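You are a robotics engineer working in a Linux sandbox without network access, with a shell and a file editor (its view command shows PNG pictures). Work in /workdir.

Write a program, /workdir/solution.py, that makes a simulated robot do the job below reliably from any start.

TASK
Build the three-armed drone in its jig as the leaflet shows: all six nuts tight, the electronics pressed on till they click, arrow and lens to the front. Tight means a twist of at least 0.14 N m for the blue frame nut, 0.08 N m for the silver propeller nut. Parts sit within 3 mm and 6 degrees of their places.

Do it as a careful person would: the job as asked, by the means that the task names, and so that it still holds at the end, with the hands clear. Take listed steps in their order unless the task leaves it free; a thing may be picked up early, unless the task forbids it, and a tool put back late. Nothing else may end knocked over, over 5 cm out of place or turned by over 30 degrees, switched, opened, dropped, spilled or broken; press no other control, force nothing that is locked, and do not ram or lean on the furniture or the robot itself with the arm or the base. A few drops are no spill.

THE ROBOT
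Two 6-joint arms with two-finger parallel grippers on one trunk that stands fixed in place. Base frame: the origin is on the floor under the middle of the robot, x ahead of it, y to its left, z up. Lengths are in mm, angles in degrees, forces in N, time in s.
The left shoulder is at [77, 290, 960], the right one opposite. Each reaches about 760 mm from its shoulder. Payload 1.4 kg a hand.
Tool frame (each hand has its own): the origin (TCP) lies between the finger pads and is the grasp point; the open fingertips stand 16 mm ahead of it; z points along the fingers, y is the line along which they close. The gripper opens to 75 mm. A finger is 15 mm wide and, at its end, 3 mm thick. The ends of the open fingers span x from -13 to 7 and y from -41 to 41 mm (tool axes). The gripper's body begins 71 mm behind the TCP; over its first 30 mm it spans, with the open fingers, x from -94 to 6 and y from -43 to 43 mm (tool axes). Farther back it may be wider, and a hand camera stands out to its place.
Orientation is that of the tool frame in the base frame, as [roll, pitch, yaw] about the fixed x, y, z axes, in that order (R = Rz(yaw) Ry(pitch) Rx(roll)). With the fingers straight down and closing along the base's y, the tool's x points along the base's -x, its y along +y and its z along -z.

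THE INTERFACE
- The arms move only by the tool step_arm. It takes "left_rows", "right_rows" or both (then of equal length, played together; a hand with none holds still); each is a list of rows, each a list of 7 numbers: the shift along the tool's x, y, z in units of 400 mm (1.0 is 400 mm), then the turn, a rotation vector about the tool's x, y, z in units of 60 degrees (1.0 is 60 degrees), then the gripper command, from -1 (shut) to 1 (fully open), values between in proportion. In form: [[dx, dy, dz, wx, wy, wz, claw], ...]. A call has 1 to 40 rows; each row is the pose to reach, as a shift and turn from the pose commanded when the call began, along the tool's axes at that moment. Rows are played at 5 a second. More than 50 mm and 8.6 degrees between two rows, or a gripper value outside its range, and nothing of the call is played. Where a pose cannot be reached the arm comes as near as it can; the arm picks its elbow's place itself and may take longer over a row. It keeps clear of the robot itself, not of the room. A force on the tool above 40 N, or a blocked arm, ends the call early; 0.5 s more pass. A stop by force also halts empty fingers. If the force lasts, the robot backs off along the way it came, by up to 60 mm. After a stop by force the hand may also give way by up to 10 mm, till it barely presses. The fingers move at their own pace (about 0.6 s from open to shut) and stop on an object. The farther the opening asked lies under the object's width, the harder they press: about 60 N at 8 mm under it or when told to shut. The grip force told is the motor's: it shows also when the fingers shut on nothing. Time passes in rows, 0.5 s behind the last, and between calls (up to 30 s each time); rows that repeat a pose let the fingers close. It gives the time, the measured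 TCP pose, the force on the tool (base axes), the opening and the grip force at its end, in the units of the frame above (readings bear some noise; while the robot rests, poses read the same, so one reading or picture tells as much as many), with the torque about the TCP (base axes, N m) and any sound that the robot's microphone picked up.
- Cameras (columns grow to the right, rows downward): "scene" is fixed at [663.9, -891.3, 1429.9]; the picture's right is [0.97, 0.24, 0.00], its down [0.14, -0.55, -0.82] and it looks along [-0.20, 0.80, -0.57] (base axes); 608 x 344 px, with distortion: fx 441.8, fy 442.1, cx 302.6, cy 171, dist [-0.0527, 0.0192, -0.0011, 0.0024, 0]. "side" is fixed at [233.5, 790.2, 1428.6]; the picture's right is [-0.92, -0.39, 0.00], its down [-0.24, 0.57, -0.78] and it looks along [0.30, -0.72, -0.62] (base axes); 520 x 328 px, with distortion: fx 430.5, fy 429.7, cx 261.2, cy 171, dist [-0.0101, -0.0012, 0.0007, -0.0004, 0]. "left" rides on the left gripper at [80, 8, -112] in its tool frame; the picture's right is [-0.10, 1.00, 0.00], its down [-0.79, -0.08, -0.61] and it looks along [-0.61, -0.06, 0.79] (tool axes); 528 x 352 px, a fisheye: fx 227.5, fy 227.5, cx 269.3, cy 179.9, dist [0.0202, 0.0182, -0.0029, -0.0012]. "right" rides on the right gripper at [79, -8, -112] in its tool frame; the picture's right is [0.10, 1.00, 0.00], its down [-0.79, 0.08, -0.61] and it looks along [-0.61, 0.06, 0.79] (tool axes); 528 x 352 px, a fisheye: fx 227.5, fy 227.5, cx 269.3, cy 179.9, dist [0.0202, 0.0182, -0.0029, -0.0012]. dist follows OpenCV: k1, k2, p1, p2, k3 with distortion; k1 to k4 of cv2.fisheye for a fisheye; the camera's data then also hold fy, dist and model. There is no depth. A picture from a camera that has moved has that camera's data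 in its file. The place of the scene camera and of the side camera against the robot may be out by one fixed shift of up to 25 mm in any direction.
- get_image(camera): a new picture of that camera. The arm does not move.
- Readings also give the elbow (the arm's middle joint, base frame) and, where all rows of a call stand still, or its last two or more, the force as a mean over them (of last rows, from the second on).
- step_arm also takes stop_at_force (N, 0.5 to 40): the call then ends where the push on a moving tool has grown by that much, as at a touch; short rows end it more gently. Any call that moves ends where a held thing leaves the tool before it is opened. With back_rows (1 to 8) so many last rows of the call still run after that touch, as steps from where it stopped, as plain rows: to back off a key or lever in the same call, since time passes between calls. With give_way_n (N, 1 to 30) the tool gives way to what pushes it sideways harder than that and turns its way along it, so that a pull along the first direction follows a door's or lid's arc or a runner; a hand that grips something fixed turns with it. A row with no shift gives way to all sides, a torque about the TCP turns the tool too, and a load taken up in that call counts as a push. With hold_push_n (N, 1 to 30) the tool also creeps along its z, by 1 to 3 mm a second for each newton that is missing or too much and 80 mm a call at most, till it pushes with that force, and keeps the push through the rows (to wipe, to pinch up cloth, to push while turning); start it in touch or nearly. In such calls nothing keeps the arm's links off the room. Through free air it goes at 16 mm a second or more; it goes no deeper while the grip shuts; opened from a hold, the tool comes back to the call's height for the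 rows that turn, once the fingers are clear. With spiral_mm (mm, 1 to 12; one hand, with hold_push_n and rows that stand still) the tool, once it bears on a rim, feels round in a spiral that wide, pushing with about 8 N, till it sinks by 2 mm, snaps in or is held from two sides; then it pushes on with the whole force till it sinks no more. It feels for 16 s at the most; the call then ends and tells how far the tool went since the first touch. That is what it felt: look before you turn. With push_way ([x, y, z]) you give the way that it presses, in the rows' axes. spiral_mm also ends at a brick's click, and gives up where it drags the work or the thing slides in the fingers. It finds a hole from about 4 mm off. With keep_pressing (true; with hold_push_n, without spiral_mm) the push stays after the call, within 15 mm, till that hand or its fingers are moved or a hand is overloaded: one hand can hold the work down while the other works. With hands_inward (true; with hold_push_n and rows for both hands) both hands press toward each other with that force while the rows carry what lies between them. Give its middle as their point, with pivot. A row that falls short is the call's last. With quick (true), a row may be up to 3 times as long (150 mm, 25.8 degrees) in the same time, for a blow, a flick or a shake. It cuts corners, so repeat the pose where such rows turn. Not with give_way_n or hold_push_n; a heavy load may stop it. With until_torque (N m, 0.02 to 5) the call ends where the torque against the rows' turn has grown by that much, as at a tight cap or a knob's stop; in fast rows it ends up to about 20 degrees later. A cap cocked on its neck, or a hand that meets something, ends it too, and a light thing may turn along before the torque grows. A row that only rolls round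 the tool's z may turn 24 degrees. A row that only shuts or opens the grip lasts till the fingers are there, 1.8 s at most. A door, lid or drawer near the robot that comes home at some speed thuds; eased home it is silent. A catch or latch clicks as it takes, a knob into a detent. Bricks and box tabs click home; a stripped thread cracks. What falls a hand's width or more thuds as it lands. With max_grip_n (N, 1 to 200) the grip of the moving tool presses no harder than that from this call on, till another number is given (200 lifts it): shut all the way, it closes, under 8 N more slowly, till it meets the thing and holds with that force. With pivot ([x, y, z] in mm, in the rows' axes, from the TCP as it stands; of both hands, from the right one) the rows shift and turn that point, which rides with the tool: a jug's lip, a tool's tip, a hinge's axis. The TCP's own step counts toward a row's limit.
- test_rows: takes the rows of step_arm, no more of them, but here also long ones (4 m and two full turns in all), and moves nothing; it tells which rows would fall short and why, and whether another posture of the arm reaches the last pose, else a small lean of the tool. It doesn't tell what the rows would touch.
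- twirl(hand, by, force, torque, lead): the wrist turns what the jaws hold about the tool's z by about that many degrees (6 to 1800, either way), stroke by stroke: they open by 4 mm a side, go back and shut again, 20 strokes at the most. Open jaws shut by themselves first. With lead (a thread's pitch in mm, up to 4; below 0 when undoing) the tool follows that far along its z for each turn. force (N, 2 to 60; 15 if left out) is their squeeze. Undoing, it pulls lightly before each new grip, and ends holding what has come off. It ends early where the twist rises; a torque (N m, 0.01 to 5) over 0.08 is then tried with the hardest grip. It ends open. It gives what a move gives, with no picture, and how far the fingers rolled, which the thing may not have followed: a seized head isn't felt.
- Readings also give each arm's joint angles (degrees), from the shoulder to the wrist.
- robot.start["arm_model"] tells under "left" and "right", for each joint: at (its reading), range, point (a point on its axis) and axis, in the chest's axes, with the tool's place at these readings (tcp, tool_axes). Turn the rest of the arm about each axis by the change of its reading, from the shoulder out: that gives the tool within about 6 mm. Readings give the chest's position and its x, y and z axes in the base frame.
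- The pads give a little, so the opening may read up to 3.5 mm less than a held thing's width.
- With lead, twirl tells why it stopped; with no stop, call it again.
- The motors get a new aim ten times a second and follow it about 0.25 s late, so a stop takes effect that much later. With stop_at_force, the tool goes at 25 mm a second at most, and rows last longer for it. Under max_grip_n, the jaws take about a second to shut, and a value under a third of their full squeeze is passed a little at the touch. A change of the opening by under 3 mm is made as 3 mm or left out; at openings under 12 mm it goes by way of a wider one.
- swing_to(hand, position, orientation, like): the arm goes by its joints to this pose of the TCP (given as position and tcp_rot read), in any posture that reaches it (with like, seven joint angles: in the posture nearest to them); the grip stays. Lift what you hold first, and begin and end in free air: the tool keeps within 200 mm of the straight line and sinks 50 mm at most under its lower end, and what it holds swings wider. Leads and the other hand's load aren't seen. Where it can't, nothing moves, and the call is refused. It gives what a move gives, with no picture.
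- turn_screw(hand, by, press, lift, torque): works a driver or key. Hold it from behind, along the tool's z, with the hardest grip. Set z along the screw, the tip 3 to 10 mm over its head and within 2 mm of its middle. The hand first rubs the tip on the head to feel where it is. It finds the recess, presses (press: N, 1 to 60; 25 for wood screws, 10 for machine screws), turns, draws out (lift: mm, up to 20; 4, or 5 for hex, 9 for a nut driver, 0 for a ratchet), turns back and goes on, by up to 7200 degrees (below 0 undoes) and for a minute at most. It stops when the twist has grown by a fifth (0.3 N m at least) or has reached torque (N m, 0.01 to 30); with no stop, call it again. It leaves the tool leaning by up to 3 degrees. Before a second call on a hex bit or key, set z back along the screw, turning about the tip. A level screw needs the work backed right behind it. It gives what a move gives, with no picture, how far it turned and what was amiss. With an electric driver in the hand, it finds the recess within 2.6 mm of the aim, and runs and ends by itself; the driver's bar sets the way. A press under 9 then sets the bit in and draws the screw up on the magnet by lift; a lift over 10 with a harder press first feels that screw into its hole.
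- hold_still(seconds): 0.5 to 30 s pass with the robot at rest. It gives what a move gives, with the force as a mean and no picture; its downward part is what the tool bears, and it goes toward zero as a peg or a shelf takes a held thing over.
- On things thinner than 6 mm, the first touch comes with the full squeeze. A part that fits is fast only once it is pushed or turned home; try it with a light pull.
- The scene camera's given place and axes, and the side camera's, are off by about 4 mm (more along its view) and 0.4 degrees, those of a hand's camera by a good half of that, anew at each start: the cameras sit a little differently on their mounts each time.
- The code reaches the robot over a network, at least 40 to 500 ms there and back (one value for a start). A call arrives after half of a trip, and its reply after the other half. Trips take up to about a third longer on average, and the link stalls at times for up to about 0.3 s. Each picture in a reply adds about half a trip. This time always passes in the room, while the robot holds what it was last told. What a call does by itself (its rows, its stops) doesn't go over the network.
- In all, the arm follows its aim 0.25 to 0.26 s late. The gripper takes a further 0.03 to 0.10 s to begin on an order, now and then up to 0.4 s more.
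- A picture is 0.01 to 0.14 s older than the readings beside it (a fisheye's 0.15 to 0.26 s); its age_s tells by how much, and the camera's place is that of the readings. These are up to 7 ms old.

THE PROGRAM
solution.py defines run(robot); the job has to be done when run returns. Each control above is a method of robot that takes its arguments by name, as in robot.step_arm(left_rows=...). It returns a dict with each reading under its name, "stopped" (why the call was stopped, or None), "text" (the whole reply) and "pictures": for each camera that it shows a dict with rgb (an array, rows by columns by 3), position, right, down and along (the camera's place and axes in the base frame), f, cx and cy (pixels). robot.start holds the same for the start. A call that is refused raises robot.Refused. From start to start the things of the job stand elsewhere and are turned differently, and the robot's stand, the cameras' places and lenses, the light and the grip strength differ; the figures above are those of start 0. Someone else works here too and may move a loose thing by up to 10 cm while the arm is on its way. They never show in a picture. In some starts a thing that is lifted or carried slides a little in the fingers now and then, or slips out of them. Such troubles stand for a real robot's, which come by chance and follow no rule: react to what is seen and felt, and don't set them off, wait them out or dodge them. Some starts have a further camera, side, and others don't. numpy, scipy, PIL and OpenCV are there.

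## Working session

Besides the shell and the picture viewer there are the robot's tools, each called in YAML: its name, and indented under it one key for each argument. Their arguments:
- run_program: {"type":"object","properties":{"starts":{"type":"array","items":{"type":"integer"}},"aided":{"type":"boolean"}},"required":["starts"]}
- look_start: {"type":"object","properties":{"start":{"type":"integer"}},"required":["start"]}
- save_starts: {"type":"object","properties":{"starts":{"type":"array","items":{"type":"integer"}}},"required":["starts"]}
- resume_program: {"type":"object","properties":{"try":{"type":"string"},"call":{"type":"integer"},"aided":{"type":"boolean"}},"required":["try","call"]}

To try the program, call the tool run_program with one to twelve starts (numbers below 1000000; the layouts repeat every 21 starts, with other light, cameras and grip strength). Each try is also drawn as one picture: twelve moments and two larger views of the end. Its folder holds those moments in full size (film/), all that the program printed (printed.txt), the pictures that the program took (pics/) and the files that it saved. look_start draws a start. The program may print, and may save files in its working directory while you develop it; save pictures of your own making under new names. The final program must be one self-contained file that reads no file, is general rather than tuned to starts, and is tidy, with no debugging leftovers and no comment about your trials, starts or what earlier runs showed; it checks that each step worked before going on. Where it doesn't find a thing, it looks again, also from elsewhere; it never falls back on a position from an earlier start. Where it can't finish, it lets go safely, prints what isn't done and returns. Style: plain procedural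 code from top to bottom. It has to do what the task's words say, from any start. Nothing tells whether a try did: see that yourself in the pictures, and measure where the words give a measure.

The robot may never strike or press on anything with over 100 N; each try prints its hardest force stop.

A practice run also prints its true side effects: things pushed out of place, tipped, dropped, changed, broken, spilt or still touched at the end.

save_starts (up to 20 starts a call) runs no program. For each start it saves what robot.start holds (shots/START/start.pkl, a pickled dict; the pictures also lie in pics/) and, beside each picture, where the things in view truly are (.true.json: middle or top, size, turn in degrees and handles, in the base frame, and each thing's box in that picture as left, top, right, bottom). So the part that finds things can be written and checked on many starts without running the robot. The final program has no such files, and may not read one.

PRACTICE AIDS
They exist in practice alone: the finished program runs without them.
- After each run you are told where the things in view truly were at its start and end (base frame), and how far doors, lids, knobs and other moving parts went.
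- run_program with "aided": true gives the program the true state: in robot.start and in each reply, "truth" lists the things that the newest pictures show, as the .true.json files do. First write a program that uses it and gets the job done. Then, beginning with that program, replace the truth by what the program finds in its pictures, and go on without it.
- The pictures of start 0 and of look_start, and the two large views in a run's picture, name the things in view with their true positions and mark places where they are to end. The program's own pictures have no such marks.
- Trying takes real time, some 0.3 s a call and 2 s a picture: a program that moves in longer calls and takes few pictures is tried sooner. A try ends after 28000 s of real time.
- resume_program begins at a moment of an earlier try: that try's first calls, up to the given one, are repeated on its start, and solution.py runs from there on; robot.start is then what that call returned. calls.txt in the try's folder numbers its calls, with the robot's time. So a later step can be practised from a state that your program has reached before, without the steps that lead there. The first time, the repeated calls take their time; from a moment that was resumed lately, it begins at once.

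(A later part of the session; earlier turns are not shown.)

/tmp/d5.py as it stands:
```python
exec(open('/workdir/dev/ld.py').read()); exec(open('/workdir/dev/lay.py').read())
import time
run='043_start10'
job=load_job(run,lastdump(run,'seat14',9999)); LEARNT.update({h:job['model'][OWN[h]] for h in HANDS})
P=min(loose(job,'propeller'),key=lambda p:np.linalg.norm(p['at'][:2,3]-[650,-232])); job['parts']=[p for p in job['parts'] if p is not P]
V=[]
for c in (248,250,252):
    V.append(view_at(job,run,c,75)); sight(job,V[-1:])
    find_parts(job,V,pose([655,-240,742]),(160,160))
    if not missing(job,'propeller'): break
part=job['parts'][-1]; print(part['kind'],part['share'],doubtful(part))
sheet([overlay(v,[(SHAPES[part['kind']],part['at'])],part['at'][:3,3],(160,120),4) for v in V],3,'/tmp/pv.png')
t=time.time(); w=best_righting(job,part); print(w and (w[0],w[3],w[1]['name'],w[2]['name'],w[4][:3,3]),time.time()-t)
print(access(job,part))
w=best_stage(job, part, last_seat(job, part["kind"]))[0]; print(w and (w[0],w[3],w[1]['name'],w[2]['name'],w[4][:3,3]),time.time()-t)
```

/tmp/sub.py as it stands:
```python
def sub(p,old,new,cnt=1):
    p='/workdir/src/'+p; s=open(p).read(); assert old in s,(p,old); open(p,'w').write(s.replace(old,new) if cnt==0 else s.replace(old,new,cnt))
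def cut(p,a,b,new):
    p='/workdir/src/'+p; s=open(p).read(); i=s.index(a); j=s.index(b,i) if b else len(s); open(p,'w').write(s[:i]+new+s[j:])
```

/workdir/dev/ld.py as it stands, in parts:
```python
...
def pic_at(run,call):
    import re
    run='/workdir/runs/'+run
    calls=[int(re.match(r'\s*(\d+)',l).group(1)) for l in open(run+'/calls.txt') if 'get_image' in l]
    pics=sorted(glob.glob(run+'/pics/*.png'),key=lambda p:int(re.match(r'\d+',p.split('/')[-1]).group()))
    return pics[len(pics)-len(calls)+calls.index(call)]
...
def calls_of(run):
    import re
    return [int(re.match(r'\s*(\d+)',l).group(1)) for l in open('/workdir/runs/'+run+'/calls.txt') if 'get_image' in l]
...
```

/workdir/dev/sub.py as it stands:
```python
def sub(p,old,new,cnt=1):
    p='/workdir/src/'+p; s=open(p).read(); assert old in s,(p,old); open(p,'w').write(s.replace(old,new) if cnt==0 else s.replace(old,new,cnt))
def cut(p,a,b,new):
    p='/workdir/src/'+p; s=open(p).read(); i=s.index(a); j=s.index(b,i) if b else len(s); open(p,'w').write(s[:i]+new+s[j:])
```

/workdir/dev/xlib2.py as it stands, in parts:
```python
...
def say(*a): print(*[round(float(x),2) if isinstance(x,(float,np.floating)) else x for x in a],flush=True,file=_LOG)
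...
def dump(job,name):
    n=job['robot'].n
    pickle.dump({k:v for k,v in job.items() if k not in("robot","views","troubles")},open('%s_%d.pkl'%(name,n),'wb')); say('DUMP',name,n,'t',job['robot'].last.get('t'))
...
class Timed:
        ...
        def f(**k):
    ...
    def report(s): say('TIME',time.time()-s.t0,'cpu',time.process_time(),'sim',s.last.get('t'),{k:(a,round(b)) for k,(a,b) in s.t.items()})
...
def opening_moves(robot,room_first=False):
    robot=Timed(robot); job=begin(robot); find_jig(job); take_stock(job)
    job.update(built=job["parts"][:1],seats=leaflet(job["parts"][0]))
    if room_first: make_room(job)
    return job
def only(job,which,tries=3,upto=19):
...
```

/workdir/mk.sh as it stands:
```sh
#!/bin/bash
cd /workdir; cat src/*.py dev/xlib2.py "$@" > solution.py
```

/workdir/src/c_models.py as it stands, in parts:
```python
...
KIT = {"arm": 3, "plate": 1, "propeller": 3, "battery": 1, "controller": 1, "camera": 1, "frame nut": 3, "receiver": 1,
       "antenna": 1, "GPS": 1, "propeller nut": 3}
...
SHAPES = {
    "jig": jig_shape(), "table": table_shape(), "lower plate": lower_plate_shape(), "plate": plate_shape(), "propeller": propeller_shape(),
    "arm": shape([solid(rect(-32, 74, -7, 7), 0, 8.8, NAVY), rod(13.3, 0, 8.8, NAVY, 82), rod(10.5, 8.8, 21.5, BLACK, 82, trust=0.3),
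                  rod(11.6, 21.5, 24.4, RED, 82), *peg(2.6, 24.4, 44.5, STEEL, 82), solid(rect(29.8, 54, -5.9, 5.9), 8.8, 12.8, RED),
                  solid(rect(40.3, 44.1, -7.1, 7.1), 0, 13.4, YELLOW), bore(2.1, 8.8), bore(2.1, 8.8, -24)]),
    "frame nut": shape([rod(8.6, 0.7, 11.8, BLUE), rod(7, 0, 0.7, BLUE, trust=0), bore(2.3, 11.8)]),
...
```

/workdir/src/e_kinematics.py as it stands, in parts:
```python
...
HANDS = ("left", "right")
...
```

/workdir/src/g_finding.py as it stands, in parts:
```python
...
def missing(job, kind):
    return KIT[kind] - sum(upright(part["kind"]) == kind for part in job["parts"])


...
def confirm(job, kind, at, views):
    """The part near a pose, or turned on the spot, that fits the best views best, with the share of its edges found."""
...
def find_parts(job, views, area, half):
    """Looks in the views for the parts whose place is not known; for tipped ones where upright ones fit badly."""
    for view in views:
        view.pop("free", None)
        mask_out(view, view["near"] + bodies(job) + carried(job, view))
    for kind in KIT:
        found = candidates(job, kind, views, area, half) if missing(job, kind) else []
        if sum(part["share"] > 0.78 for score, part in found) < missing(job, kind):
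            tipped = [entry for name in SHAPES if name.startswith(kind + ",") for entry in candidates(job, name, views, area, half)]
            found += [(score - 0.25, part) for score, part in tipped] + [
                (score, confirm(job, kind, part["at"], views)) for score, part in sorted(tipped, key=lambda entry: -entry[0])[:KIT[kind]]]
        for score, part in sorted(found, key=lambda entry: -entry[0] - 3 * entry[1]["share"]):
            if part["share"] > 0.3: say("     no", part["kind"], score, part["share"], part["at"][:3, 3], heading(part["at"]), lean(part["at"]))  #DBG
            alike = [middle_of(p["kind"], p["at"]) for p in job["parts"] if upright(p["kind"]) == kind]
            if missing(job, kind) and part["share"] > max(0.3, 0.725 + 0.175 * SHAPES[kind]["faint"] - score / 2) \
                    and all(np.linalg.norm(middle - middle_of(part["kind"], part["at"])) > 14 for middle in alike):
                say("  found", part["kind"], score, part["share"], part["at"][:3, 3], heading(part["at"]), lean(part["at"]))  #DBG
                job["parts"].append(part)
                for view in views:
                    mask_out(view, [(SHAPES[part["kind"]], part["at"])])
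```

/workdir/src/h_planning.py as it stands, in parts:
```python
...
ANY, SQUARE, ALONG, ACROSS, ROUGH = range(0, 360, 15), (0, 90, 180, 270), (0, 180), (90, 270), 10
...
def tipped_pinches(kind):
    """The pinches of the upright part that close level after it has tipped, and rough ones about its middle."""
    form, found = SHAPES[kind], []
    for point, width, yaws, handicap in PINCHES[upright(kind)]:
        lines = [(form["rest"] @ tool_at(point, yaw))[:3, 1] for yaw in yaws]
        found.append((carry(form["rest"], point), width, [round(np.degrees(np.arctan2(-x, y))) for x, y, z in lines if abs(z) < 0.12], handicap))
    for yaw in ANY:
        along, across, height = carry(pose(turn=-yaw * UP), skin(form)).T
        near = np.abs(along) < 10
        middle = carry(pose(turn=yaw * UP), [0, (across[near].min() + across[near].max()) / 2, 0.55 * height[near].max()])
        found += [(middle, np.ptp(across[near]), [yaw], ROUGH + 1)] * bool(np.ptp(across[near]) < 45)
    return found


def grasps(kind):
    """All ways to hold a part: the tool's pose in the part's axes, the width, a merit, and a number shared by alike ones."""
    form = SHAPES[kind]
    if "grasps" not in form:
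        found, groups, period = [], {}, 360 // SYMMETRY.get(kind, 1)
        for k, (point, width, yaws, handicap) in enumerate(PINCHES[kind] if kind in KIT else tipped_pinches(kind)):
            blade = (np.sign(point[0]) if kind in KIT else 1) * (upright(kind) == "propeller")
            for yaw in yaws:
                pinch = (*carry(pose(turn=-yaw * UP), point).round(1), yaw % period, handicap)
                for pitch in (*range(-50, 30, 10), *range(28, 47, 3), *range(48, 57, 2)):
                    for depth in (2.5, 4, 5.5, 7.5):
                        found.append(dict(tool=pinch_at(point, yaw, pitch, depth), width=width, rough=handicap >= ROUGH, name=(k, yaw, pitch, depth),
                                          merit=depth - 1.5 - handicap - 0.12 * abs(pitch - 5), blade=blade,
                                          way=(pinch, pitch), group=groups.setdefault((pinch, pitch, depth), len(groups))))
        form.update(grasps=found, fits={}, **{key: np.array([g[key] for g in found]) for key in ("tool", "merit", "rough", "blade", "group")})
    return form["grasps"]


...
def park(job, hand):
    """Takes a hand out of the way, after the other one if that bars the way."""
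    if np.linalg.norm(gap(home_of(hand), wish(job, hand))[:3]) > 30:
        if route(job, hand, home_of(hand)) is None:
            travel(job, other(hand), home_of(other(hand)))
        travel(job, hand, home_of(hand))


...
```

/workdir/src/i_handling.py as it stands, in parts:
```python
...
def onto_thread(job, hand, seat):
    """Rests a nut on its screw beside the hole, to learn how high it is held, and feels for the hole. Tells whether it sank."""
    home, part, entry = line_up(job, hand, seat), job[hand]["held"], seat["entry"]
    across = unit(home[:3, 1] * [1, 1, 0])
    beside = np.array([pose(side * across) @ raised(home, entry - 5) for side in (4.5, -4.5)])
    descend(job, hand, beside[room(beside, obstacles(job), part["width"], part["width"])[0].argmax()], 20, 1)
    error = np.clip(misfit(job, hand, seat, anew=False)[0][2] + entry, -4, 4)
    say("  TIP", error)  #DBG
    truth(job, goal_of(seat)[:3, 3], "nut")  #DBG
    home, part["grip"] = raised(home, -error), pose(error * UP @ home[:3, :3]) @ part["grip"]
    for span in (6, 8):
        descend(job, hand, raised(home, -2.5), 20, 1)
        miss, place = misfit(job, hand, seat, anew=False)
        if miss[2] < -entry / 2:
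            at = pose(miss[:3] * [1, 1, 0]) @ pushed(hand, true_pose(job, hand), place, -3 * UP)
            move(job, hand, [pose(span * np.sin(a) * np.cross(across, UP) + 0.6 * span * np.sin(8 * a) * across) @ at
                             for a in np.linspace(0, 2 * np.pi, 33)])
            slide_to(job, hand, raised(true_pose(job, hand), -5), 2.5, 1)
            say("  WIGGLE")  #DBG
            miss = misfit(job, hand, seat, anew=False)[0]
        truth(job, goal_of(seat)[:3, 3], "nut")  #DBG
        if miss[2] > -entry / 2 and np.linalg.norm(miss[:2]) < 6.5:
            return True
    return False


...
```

View /tmp/pv.png

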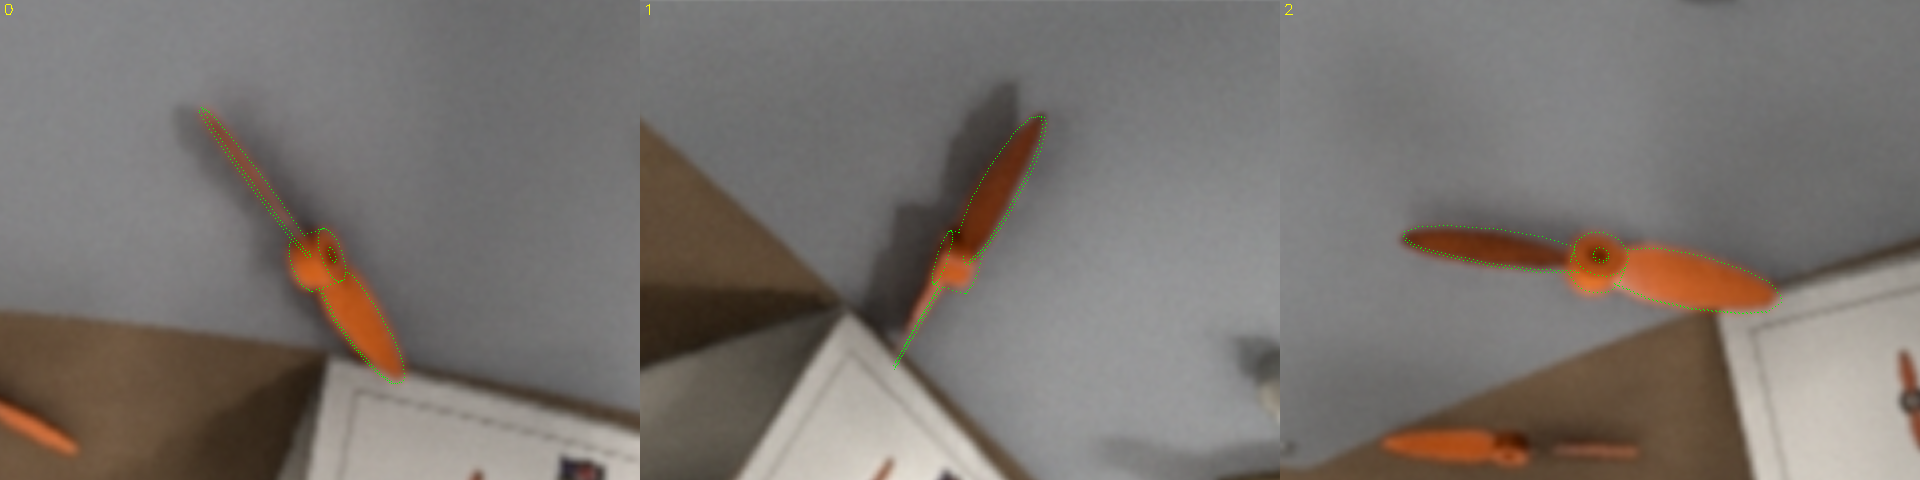

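```bash
cd /workdir && cat > /tmp/e6.py <<'EOF'
exec(open('/workdir/dev/sub.py').read())
sub('g_finding.py','''            found += [(score - 0.25, part) for score, part in tipped] + [
                (score, confirm(job, kind, part["at"], views)) for score, part in sorted(tipped, key=lambda entry: -entry[0])[:KIT[kind]]]
        for score, part in sorted(found, key=lambda entry: -entry[0] - 3 * entry[1]["share"]):
''','''            likeliest = sorted(tipped, key=lambda entry: -entry[0])[:KIT[kind]]
            found += tipped + [(score, confirm(job, kind, part["at"], views)) for score, part in likeliest]
        for score, part in sorted(found, key=lambda entry: -entry[0] - 3 * entry[1]["share"] - 0.25 * (entry[1]["kind"] == kind)):
''')
sub('g_finding.py','''            if missing(job, kind) and part["share"] > max(0.3, 0.725 + 0.175 * SHAPES[kind]["faint"] - score / 2) \\
''','''            least = 0.725 - score / 2 + (0.175 if part["kind"] == kind else 0.3) * SHAPES[kind]["faint"]
            if missing(job, kind) and part["share"] > max(least, 0.3 if part["kind"] == kind else 0.45) \\
''')
sub('h_planning.py','[yaw], ROUGH + 1)] * bool','[yaw], ROUGH + np.ptp(across[near]) / 15)] * bool')
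sub('h_planning.py','if kind in KIT else 1) *','if kind in KIT else 1.25) *')
EOF
python /tmp/e6.py; python /tmp/d5.py | tail -6; cat > dev/x44.py <<'EOF'

def run(robot):
    try:
        job=opening_moves(robot,room_first=False)
        only(job,[0,1,2,3,4,5,6,13,16])
        dump(job,'end')
        for hand in HANDS: park(job,hand)
        job['robot'].report()
    except Exception:
        say(__import__('traceback').format_exc())
EOF
./mk.sh dev/x44.py; cp -r src bak/src_044
```

```text
     no propeller, tipped by (90, 0, 0) 0.37 0.4 [ 666.29 -234.64  741.81] -143.36 0.21
     no propeller 0.28 0.31 [ 685. -222.  742.] 40.0 0.0
propeller, tipped by (90, 0, 0) 0.599556706003871 True
(np.float64(-8.599068192310648), 'right', (35, 165, 37, 7.5), (35, 165, 37, 7.5), array([ 418.73, -376.99,  746.02])) 0.711209774017334
-8.599068192310648
(np.float64(-8.702940992219709), 'right', (35, 165, 37, 7.5), (35, 165, 37, 7.5), array([357.37,  40.53, 742.  ])) 1.53196120262146
```

run_program:
  starts: [2,6]
  aided: true

```text
start 2: the program ran to its end; ended at 1112 s after 545 calls; force stops 0; side effects: none; picture: runs/044_start2/film.png
truly, at the start (base frame, mm): motor arm middle [342.0, -163.0, 764.0], turned -89.0 degrees; orange propeller middle [517.0, -132.0, 746.0], turned -171.0 degrees; motor arm middle [407.0, -227.0, 764.0], turned -90.0 degrees; orange propeller middle [424.0, -345.0, 746.0], turned -21.0 degrees; motor arm middle [532.0, -231.0, 764.0], turned -75.0 degrees; orange propeller middle [687.0, -94.0, 746.0], turned 47.0 degrees; upper frame plate middle [428.0, 247.0, 764.0], turned -2.0 degrees; blue frame nut middle [383.0, 99.0, 748.0], turned -58.0 degrees; blue frame nut middle [317.0, 142.0, 748.0], turned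 -95.0 degrees; blue frame nut middle [352.0, -4.0, 748.0], turned -77.0 degrees; silver propeller nut middle [586.0, -25.0, 751.0], turned -84.0 degrees; silver propeller nut middle [546.0, -63.0, 751.0], turned -124.0 degrees; silver propeller nut middle [610.0, -114.0, 751.0], turned -92.0 degrees; flight controller middle [616.0, 340.0, 749.0], turned -139.0 degrees; flight battery middle [659.0, 129.0, 751.0], turned -133.0 degrees; nose camera middle [532.0, 136.0, 752.0], turned -163.0 degrees
truly, at the end (base frame, mm): motor arm middle [570.0, 23.0, 795.0], turned -2.0 degrees; orange propeller middle [517.0, -132.0, 746.0], turned -171.0 degrees; motor arm middle [475.0, -51.0, 795.0], turned -89.0 degrees; orange propeller middle [478.0, 151.0, 804.0], turned 112.0 degrees; motor arm middle [476.0, 100.0, 795.0], turned 88.0 degrees; orange propeller middle [687.0, -94.0, 746.0], turned 47.0 degrees; upper frame plate middle [468.0, 25.0, 801.0], turned -91.0 degrees; blue frame nut middle [475.0, 69.0, 792.0], turned -154.0 degrees; blue frame nut middle [539.0, 24.0, 792.0], turned -91.0 degrees; blue frame nut middle [474.0, -19.0, 792.0], turned -132.0 degrees; silver propeller nut middle [478.0, 151.0, 818.0], turned -101.0 degrees; silver propeller nut middle [546.0, -63.0, 751.0], turned -124.0 degrees; silver propeller nut middle [610.0, -114.0, 751.0], turned -92.0 degrees; flight controller middle [616.0, 340.0, 749.0], turned -139.0 degrees; flight battery middle [659.0, 129.0, 751.0], turned -133.0 degrees; nose camera middle [532.0, 136.0, 752.0], turned -163.0 degrees

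start 6: the program ran to its end; ended at 1307 s after 573 calls; force stops 0; side effects: none; picture: runs/044_start6/film.png
truly, at the start (base frame, mm): motor arm middle [341.0, -222.0, 764.0], turned -93.0 degrees; orange propeller middle [525.0, -308.0, 746.0], turned 94.0 degrees; motor arm middle [420.0, -147.0, 764.0], turned -90.0 degrees; orange propeller middle [712.0, -122.0, 744.0], turned -86.0 degrees; motor arm middle [464.0, -212.0, 764.0], turned -91.0 degrees; orange propeller middle [704.0, 54.0, 744.0], turned 125.0 degrees; upper frame plate middle [423.0, 366.0, 761.0], turned -176.0 degrees; blue frame nut middle [419.0, 111.0, 748.0], turned -88.0 degrees; blue frame nut middle [352.0, 124.0, 748.0], turned 79.0 degrees; blue frame nut middle [385.0, 74.0, 748.0], turned -15.0 degrees; silver propeller nut middle [524.0, -69.0, 751.0], turned -155.0 degrees; silver propeller nut middle [591.0, -123.0, 751.0], turned 15.0 degrees; silver propeller nut middle [622.0, -88.0, 751.0], turned -82.0 degrees; flight controller middle [569.0, 318.0, 749.0], turned 132.0 degrees; flight battery middle [574.0, 255.0, 751.0], turned -173.0 degrees; nose camera middle [547.0, 125.0, 752.0], turned 35.0 degrees
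truly, at the end (base frame, mm): motor arm middle [474.0, -51.0, 795.0], turned -90.0 degrees; orange propeller middle [477.0, 150.0, 804.0], turned 18.0 degrees; motor arm middle [476.0, 100.0, 795.0], turned 89.0 degrees; orange propeller middle [712.0, -122.0, 744.0], turned -86.0 degrees; motor arm middle [571.0, 22.0, 795.0], turned -2.0 degrees; orange propeller middle [704.0, 54.0, 744.0], turned 125.0 degrees; upper frame plate middle [467.0, 25.0, 801.0], turned -91.0 degrees; blue frame nut middle [474.0, -19.0, 792.0], turned 161.0 degrees; blue frame nut middle [475.0, 69.0, 792.0], turned -149.0 degrees; blue frame nut middle [539.0, 24.0, 792.0], turned -32.0 degrees; silver propeller nut middle [524.0, -69.0, 751.0], turned -155.0 degrees; silver propeller nut middle [477.0, 150.0, 818.0], turned 44.0 degrees; silver propeller nut middle [622.0, -88.0, 751.0], turned -82.0 degrees; flight controller middle [569.0, 318.0, 749.0], turned 132.0 degrees; flight battery middle [574.0, 255.0, 751.0], turned -173.0 degrees; nose camera middle [547.0, 125.0, 752.0], turned 35.0 degrees
```

```bash
cd /workdir; for s in 2 6; do echo == $s; grep -n "SETBACK\|TIGHT\|^stroke\|TIP\|WIGGLE\|TIME\|GONE\|at nut\|Trace\|HEARD" runs/044_start$s/log.txt | cut -c1-170; done; awk '/DUMP rest16/{f=1} f' runs/044_start2/log.txt | grep "stroke\|back" | cut -c1-150 | sed -n '1,8p;20,60p'
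```

```text
== 2
317:  TIP 0.8
321:  WIGGLE
326:stroke left 195 5.0
328:  at nut [-1.   -2.4   2.13 -0.22 -0.28 -0.51] [ 0.59  0.52 -0.08]
351:HEARD 259 500.7 ['stopped in row 8 (left hand): the torque grew by the amount asked; the commanded pose is now the measured one']
358:TIGHT 2250 free 0.04 [0.01 0.26 0.16 0.22 0.36]
381:  TIP 0.92
387:stroke right 195 10.0
389:  at nut [-1.26 -0.26  2.72 -0.37 -0.7   0.07] [-0.06  0.19  0.04]
412:HEARD 320 641.8 ['stopped in row 8 (right hand): the torque grew by the amount asked; the commanded pose is now the measured one']
420:TIGHT 2255 free 0.05 [0.12 0.13 0.24 0.21 0.4 ]
445:  TIP 0.02
449:  WIGGLE
455:  WIGGLE
460:stroke left 75 20.0
462:  at nut [ 0.45 -1.11  2.37 -0.29 -0.26 -0.05] [-0.09  0.29  0.48]
527:HEARD 430 856.0 ['stopped in row 4 (left hand): the torque grew by the amount asked; the commanded pose is now the measured one']
530:HEARD 434 859.8 ['stopped in row 3 (left hand): the torque grew by the amount asked; the commanded pose is now the measured one']
535:TIGHT 2295 free 0.03 [ 0.03  0.08 -0.02  0.39  0.39]
609:  TIP 1.34
613:  WIGGLE
618:stroke left 195 0.0
620:  at nut [ 1.03 -1.01  1.67  0.11 -0.08 -0.2 ] [0.4  0.61 0.16]
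643:HEARD 530 1086.7 ['stopped in row 7 (left hand): the torque grew by the amount asked; the commanded pose is now the measured one']
649:TIGHT 2215 free 0.03 [ 0.01 -0.02  0.19  0.05  0.16]
661:TIME 1008.69 cpu 65.73 sim 1111.9 {'step_arm': (358, 796), 'get_image': (177, 139), 'swing_to': (10, 10)}
== 6
90:SETBACK the arm is not where it was 60
138:HEARD 104 240.7 ['stopped in row 4 (right hand): the held thing left the tool; the commanded pose is now the measured one']
139:SETBACK the arm slipped out of the fingers 106
329:  TIP 0.73
333:  WIGGLE
339:  WIGGLE
344:stroke left 195 5.0
346:  at nut [-0.79 -1.43  3.81 -0.47 -0.3  -0.34] [ 1.    0.71 -0.28]
349:HEARD 279 588.6 ['stopped in row 11 (left hand): the torque grew by the amount asked; the commanded pose is now the measured one']
372:HEARD 303 656.5 ['stopped in row 7 (left hand): the torque grew by the amount asked; the commanded pose is now the measured one']
375:HEARD 307 660.9 ['stopped in row 2 (left hand): the torque grew by the amount asked; the commanded pose is now the measured one']
382:TIGHT 2255 free 0.04 [0.02 0.18 0.44 0.2  0.32]
404:  TIP 1.23
408:  WIGGLE
414:  WIGGLE
419:stroke right 195 10.0
421:  at nut [ 0.31 -0.9   3.46 -0.25 -0.47 -0.55] [0.37 0.33 0.66]
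426:HEARD 356 774.7 ['stopped in row 11 (right hand): the torque grew by the amount asked; the commanded pose is now the measured one']
447:HEARD 378 840.6 ['stopped in row 7 (right hand): the torque grew by the amount asked; the commanded pose is now the measured one']
454:TIGHT 2225 free 0.05 [0.06 0.16 0.31 0.19 0.39]
479:  TIP 0.14
483:  WIGGLE
488:stroke right 85 30.0
490:  at nut [-1.69  2.01  2.18  0.3  -0.18 -0.12] [ 0.58 -0.46  0.35]
545:HEARD 473 1051.3 ['stopped in row 4 (right hand): the torque grew by the amount asked; the commanded pose is now the measured one']
550:TIGHT 2220 free 0.04 [-0.01  0.02  0.04  0.24  0.32]
612:  TIP 1.22
616:  WIGGLE
621:stroke left 195 0.0
623:  at nut [-0.76  0.01  2.38 -0.05  0.3   0.06] [ 0.04  0.3  -0.32]
646:HEARD 562 1289.3 ['stopped in row 7 (left hand): the torque grew by the amount asked; the commanded pose is now the measured one']
652:TIGHT 2210 free 0.02 [ 0.03 -0.05  0.13  0.17  0.16]
658:TIME 1134.11 cpu 79.56 sim 1307.2 {'step_arm': (380, 884), 'get_image': (177, 157), 'swing_to': (16, 16)}
stroke left 195 0.0
  stroke 190 38 w 15.0 T [-0.05  0.    0.05] F [ 0.3 -0.2 -0.2] [ 2.56 -0.61  1.62  0.01 -0.22  0.23]
  back [1.78 1.2  4.46] [-1.25  0.59 -3.08]
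  stroke 380 38 w 15.4 T [-0.03  0.08  0.01] F [ 2.5 -0.2 -0.1] [ 1.54 -0.09 -3.45  0.1  -0.04  0.13]
  back [1.27 1.21 2.97] [-0.53  1.07 -1.3 ]
  stroke 570 38 w 15.0 T [0.07 0.05 0.04] F [ 2.1 -1.6  0.1] [ 1.12 -0.57 -2.87 -0.53  0.05  0.34]
  back [ 0.98 -1.79  2.67] [-0.03  1.55 -0.11]
  stroke 760 38 w 14.3 T [-0.01 -0.04  0.02] F [ 0.5 -0.8  0.2] [ 0.28 -1.66 -3.42 -0.18  0.54  0.23]
  stroke 1900 38 w 14.7 T [ 0.   -0.1   0.06] F [ 0.   1.3 -0.5] [ 0.19 -0.63 -3.47 -0.13  0.18  0.43]
  back [ 1.55 -0.49 -0.03] [0.64 0.29 2.61]
  stroke 2090 38 w 14.7 T [ 0.05 -0.06  0.01] F [-0.8  0.3 -0.6] [ 0.96  0.96 -2.47 -0.13  0.18  0.43]
  back [-0.24  0.21 -0.12] [1.26 0.1  2.6 ]
  stroke 2185 19 w 14.3 T [-0.01  0.   -0.02] F [-0.5  0.5  0.3] [ 0.39 -0.26 -2.59 -0.06 -0.1  -2.57]
  stroke 2195 21 w 14.3 T [ 0.05 -0.03  0.19] F [ 2.6 -1.9  0.5] [ 1.17 -0.1  -2.06 -0.44 -0.04  1.23]
  back [-0.54 -0.49 -0.43] [1.16 0.18 2.56]
  stroke 2205 2 w 14.7 T [-0.05 -0.08  0.05] F [-2.5  1.5 -0.1] [-0.57  1.28 -3.16  0.17  0.28  0.23]
  stroke 2215 4 w 14.3 T [-0.01  0.04  0.16] F [-3.3 -0.5  0. ] [ 0.27  1.11 -3.17  0.03  0.12  1.23]
```

```bash
cd /workdir && for r in "2 436,459" "6 320,343" "6 396,418"; do set -- $r; sed -n "$2p" runs/044_start$1/log.txt | grep "misfit\|TIP\|WIG\|TRUTH" | sed 's/\[17.0.*//; s/F \[.*lag/lag/' | cut -c1-170; echo; done
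```

```text
  misfit 345 [ -0.65   1.24 -12.57   0.09   0.49  -0.  ] lag [ 1.39 -0.88  6.25] at [64.5  -2.03 60.41]
  misfit 347 [-0.17 -1.51 -8.86  0.02  0.   -0.  ] lag [1.38 0.76 3.58] at [64.03  0.64 56.79]
  misfit 349 [-5.6  -3.27 -6.28  0.29  0.82 -0.  ] lag [ 3.38 -0.21  9.28] at [69.44  2.38 54.18]
  TIP 0.02
   TRUTH blue frame nut [67.43  2.1  60.  ] [18.0, 18.0, 12.0] -38.01 {'tilt': 1, 'foot_top_z': [797.0, 809.0]}
  misfit 351 [-5.51 -1.07 -6.43  0.42  1.17 -0.  ] lag [ 6.07  0.8  13.14] at [69.26  0.13 54.36]
  WIGGLE
  misfit 354 [-1.45 -1.46 -6.45  0.55  1.72 -0.  ] lag [1.27 0.32 5.7 ] at [65.25  0.57 54.4 ]
   TRUTH blue frame nut [63.43  0.11 60.  ] [18.0, 18.0, 12.0] -38.01 {'tilt': 2, 'foot_top_z': [797.0, 809.0]}
  misfit 356 [-3.66 -0.55 -6.2   0.27  1.11 -0.  ] lag [ 4.69  0.59 13.52] at [67.49 -0.35 54.1 ]
  WIGGLE
  misfit 359 [ 0.16 -0.31 -0.11  0.39  1.32 -0.  ] lag [0.67 0.22 5.4 ] at [63.63  0.33 47.96]
   TRUTH blue frame nut [62.43  0.11 54.  ] [18.0, 18.0, 12.0] -37.01 {'tilt': 0, 'foot_top_z': [791.0, 803.0]}

  misfit 258 [ -0.81  -0.14 -12.13   0.17  -0.06   0.  ] lag [0.58 0.53 3.8 ] at [ 0.53 43.64 60.12]
  misfit 260 [ 3.47 -4.09 -5.57 -0.54 -0.   -0.  ] lag [1.3  2.05 7.8 ] at [-3.68 47.38 53.59]
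  TIP 0.73
   TRUTH blue frame nut [-3.86 48.98 60.  ] [18.0, 18.0, 12.0] -86.8 {'tilt': 1, 'foot_top_z': [797.0, 809.0]}
  misfit 262 [-1.66 -1.89 -5.53 -1.11  0.52 -0.01] lag [ 2.97  4.49 10.93] at [ 1.49 46.06 53.29]
  WIGGLE
  misfit 265 [-1.04 -0.25 -6.12 -0.28  1.05 -0.  ] lag [1.07 0.42 5.4 ] at [ 1.05 44.09 54.17]
   TRUTH blue frame nut [ 0.15 45.99 60.  ] [18.0, 18.0, 12.0] -87.8 {'tilt': 2, 'foot_top_z': [797.0, 809.0]}
  misfit 267 [-2.51 -1.62 -5.72 -0.62  0.97 -0.  ] lag [ 2.87  1.38 11.87] at [ 2.46 45.51 53.72]
  WIGGLE
  misfit 270 [ 0.2   0.05  0.24 -0.63  0.9  -0.  ] lag [1.07 0.22 5.  ] at [-0.43 44.23 47.7 ]
   TRUTH blue frame nut [-0.85 45.99 53.  ] [18.0, 18.0, 12.0] -88.8 {'tilt': 1, 'foot_top_z': [790.0, 803.0]}

  misfit 330 [ -3.58  -1.94 -11.52   0.3    0.57   0.  ] lag [1.3  1.   3.32] at [  2.98 -42.31  59.42]
  misfit 332 [ 1.17 -0.43 -9.44 -0.51 -0.25 -0.  ] lag [0.25 1.64 2.21] at [ -1.88 -43.76  57.37]
  misfit 334 [-5.17 -1.94 -5.07 -0.09  0.21  0.  ] lag [1.81 1.05 6.04] at [  4.46 -42.24  53.  ]
  TIP 1.23
   TRUTH blue frame nut [  3.44 -40.    60.  ] [18.0, 18.0, 12.0] -143.8 {'tilt': 1, 'foot_top_z': [797.0, 809.0]}
  misfit 336 [-3.72 -0.78 -6.24 -0.18  0.4   0.  ] lag [ 3.85  1.88 10.82] at [  2.97 -43.41  54.16]
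  WIGGLE
  misfit 339 [-0.28 -1.82 -6.38 -0.37  0.86  0.  ] lag [0.56 0.13 5.3 ] at [ -0.42 -42.3   54.36]
   TRUTH blue frame nut [ -1.56 -40.01  60.  ] [18.0, 18.0, 12.0] -142.8 {'tilt': 2, 'foot_top_z': [797.0, 810.0]}
  misfit 341 [-2.88  0.82 -6.26  0.11  0.46  0.  ] lag [ 3.62  1.11 10.59] at [  2.24 -44.96  54.18]
  WIGGLE
  misfit 344 [-0.98  1.39  0.02  0.62  0.56  0.  ] lag [ 0.66 -0.47  4.8 ] at [  0.57 -45.26  47.97]
   TRUTH blue frame nut [ -0.55 -43.01  54.  ] [18.0, 18.0, 12.0] -142.8 {'tilt': 0, 'foot_top_z': [791.0, 803.0]}
```

```bash
cd /workdir && sed -i 's/for span in (6, 8):/for span in (7, 8, 8):/' src/i_handling.py; grep -c "slipped" runs/039_start*/log.txt | tr '\n' ' '; echo; grep -h "slipped" runs/039_start*/log.txt runs/043_start*/log.txt| cut -d' ' -f3-5 | sort | uniq -c; n=$(grep -n "PLAN propeller nut, tip" runs/039_start9/log.txt | head -1 | cut -d: -f1); sed -n "$((n-14)),$((n+50))p" runs/039_start9/log.txt | grep -v "sight\|   no " | cut -c1-190
```

```text
runs/039_start0/log.txt:0 runs/039_start1/log.txt:0 runs/039_start13/log.txt:0 runs/039_start14/log.txt:0 runs/039_start17/log.txt:0 runs/039_start18/log.txt:0 runs/039_start2/log.txt:0 runs/039_start4/log.txt:0 runs/039_start5/log.txt:0 runs/039_start6/log.txt:0 runs/039_start8/log.txt:0 runs/039_start9/log.txt:0 
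      1 arm slipped out
HEARD 1479 3014.9 ['stops so far: 5']
  found propeller nut, tipped by (0, 90, 0) 0.42 0.75 [ 556.9  -195.68  742.08] 64.81 0.01
PLAN propeller nut, tipped by (0, 90, 0) right 2.88 False (0, 0, 31, 7.5) [354.89  -9.98]
HEARD 1481 3022.9 ['stops so far: 5']
take propeller nut, tipped by (0, 90, 0) right (0, 0, 31, 7.5) 0.69 [-0.95 -0.93  0.3  -0.07  0.05  3.41] [ 555.95 -196.6   742.38]
   TRUTH silver propeller nut [  80.76 -170.81    7.  ] [16.0, 16.0, 19.0] -24.98 {'tilt': 90, 'foot_top_z': [740.0, 760.0]}
HEARD 1483 3026.7 ['stops so far: 5']
  miss [ 0.35 -2.78 -0.46] 0.85 None 0.42
HEARD 1485 3030.5 ['stops so far: 5']
  miss [-0.24  2.18  0.31] 0.7 1.34 0.24
HEARD 1487 3032.3 ['stops so far: 5']
  width 14.2 [-1.83  1.01  0.73  0.54 -0.14  0.92]
HEARD 1488 3034.3 ['stops so far: 5']
    slid [-0.8   0.44 -0.3   0.01  0.25 -0.  ] 0.74
    held [-0.8   0.44 -0.3   0.01  0.25 -0.  ] 0.74
HEARD 1490 3043.5 ['stops so far: 5']
HEARD 1491 3044.7 ['stops so far: 5']
HEARD 1492 3047.7 ['stops so far: 5']
  put down [ 0.81  1.83  0.74  0.34 -0.13  0.26] [-0.9 -0.7  5.1]
HEARD 1493 3049.6 ['stops so far: 5']
HEARD 1494 3051.8 ['stops so far: 5']
HEARD 1495 3058.1 ['stops so far: 5']
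  found propeller nut, tipped by (0, 90, 0) 0.72 0.81 [357.46 -10.53 741.99] -3.81 0.03
HEARD 1497 3062.9 ['stops so far: 5']
  found propeller nut, tipped by (0, 90, 0) 0.7 0.74 [358.41 -11.5  742.  ] -6.29 0.02
HEARD 1499 3069.5 ['stops so far: 5']
  found propeller nut, tipped by (0, 90, 0) 0.68 0.79 [358.41 -11.5  742.  ] -6.29 0.02
PLAN propeller nut, tipped by (0, 90, 0) left 2.88 False (0, 0, 31, 7.5) [354.89  -9.98]
HEARD 1501 3076.3 ['stops so far: 5']
HEARD 1502 3082.4 ['stops so far: 5']
take propeller nut, tipped by (0, 90, 0) left (0, 0, 31, 7.5) 0.75 [-1.04  0.16  0.67 -0.01 -0.01  1.57] [357.37 -11.34 742.67]
   TRUTH silver propeller nut [-117.31   13.11    7.  ] [16.0, 16.0, 19.0] -104.98 {'tilt': 90, 'foot_top_z': [740.0, 760.0]}
HEARD 1504 3086.1 ['stops so far: 5']
  miss [-4.03  0.13 -0.5 ] 0.75 None 0.42
HEARD 1506 3089.9 ['stops so far: 5']
  miss [-0.97  2.51  0.29] 0.63 0.74 0.37
HEARD 1508 3093.9 ['stops so far: 5']
  miss [ 0.85 -0.43  0.41] 0.8 0.99 0.28
HEARD 1510 3095.9 ['stops so far: 5']
```

```bash
cd /workdir && sed -n 88,93p src/c_models.py; grep -n '"propeller nut"' src/c_models.py; grep -n "DUMP\|SETB" runs/039_start9/log.txt | tail -12 | cut -c1-100; cat dev/pv.py; python - <<'EOF'
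exec(open('/workdir/dev/ld.py').read())
C=calls_of('039_start9'); print([(c,pic_at('039_start9',c)[-14:]) for c in C if 1474<c<1512])
EOF
```

```text
# Turns after which a part that has been tipped over comes to rest. Each such rest counts as a kind of its own.
TIPS = {"arm": [(96, -5, 0), (-96, -5, 0)], "frame nut": [(0, 90, 0)], "propeller nut": [(0, 90, 0)], "antenna": [(0, 87.5, 0)],
        "GPS": [(0, 54, 0), (0, 90, 0), (0, 180, 0)], "battery": [(0, 90, 0), (90, 0, 0)], "receiver": [(90, 0, 0)],
        "propeller": [(90, 0, 0)], "controller": [(0, 180, 0), (0, 90, 0), (0, -90, 0), (90, 0, 0), (-90, 0, 0)],
        "camera": [(0, -42, 0), (0, 90, 0), (90, 0, 0), (-90, 0, 0), (0, 180, 0)]}
7:SYMMETRY = {"frame nut": 24, "battery": 2, "receiver": 2, "antenna": 24, "GPS": 24, "propeller": 2, "propeller nut": 24}
9:       "antenna": 1, "GPS": 1, "propeller nut": 3}
77:    "propeller nut": shape([rod(8.1, 0, 11, (132, 127, 116)), rod(8.1, 11, 16, SILVER, top=5.5),
90:TIPS = {"arm": [(96, -5, 0), (-96, -5, 0)], "frame nut": [(0, 90, 0)], "propeller nut": [(0, 90, 0)], "antenna": [(0, 87.5, 0)],
1773:SETBACK the propeller nut does not go onto its seat 1252
1814:DUMP held17 1275 t 2561.6
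1935:SETBACK the propeller nut does not go onto its seat 1336
1972:DUMP held17 1357 t 2739.2
2006:DUMP rest17 1375 t 2769.7
2081:DUMP seat18 1420 t 2900.3
2442:SETBACK the propeller nut cannot be brought within easy reach 1633
2514:SETBACK the fingers did not close on the propeller nut 1670
2724:DUMP held18 1784 t 3840.2
2783:SETBACK the propeller nut is not on its seat 1815
2790:SETBACK the propeller nut is not where it was 1818
2931:SETBACK the propeller nut is not where it was 1895
# usage: pv.py run firstcall lastcall [crop]  -> /tmp/pv.png : the program's pictures between two calls
import sys,glob,re,cv2,numpy as np
run='/workdir/runs/'+sys.argv[1]; a,b=int(sys.argv[2]),int(sys.argv[3]); crop=len(sys.argv)>4
calls=[int(re.match(r'\s*(\d+)',l).group(1)) for l in open(run+'/calls.txt') if 'get_image' in l]
pics=sorted(glob.glob(run+'/pics/*.png'),key=lambda p:int(re.match(r'\d+',p.split('/')[-1]).group()))
pics=pics[len(pics)-len(calls):] if len(pics)>=len(calls) else pics; calls=calls[len(calls)-len(pics):]
ims=[]
for c,p in zip(calls,pics):
    if a<=c<=b:
        im=cv2.imread(p)
        if crop: im=cv2.resize(im[100:270,170:370],None,fx=2,fy=2,interpolation=cv2.INTER_CUBIC)
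        cv2.putText(im,str(c),(3,16),0,0.6,(0,255,255),2); ims.append(im)
if len(ims)>12: ims=[ims[int(i)] for i in np.linspace(0,len(ims)-1,12)]
cols=4 if crop else 3; H=max(i.shape[0] for i in ims);W=max(i.shape[1] for i in ims); cols=min(cols,len(ims))
out=np.zeros(((len(ims)+cols-1)//cols*H,cols*W,3),np.uint8)
for k,i in enumerate(ims): out[k//cols*H:k//cols*H+i.shape[0],k%cols*W:k%cols*W+i.shape[1]]=i
cv2.imwrite('/tmp/pv.png',out); print(len(ims))
[(1476, '1551_right.png'), (1478, '1553_right.png'), (1480, '1556_right.png'), (1482, '1558_right.png'), (1484, '1560_right.png'), (1487, '1563_right.png'), (1494, '1570_right.png'), (1496, '1572_right.png'), (1498, '1574_right.png'), (1501, '/1577_left.png'), (1503, '/1579_left.png'), (1505, '/1581_left.png'), (1507, '/1583_left.png'), (1510, '/1586_left.png')]
```

```bash
cd /workdir && python dev/pv.py 039_start9 1482 1510 crop; python - <<'EOF'
exec(open('/workdir/dev/ld.py').read())
k="propeller nut, tipped by (0, 90, 0)"; f=SHAPES[k]; print(f['rest'].round(2), f['righted'].round(2))
for g in grasps(k):
    if g['name']==(0,0,31,7.5): print(g['tool'].round(2), (f['righted']@g['tool']).round(2), g['group'],[h['name'] for h in grasps(k) if h['group']==g['group']])
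EOF
grep -n "^ *14[89][0-9] " runs/039_start9/calls.txt | cut -c1-200 | sed -n 7,16p
```

```text
11
[[ 0.    0.    1.   -9.5 ]
 [ 0.    1.    0.   -0.  ]
 [-1.    0.    0.    8.18]
 [ 0.    0.    0.    1.  ]] [[ 0.    0.   -1.    8.18]
 [ 0.    1.    0.    0.  ]
 [ 1.    0.    0.    9.5 ]
 [ 0.    0.    0.    1.  ]]
[[-0.86  0.    0.52 -4.52]
 [ 0.    1.    0.    0.  ]
 [-0.52  0.   -0.86 16.88]
 [ 0.    0.    0.    1.  ]] [[ 0.52  0.    0.86 -8.7 ]
 [ 0.    1.    0.    0.  ]
 [-0.86  0.    0.52  4.98]
 [ 0.    0.    0.    1.  ]] 39 [(0, 0, 31, 7.5)]
1486:1486 3034.3 s step_arm
1487:1487 3034.5 s get_image
1488:1488 3043.5 s step_arm
1489:1489 3044.7 s step_arm
1490:1490 3047.7 s step_arm
1491:1491 3049.6 s step_arm
1492:1492 3051.8 s step_arm
1493:1493 3058.1 s step_arm
1494:1494 3058.4 s get_image
1495:1495 3062.9 s step_arm
```

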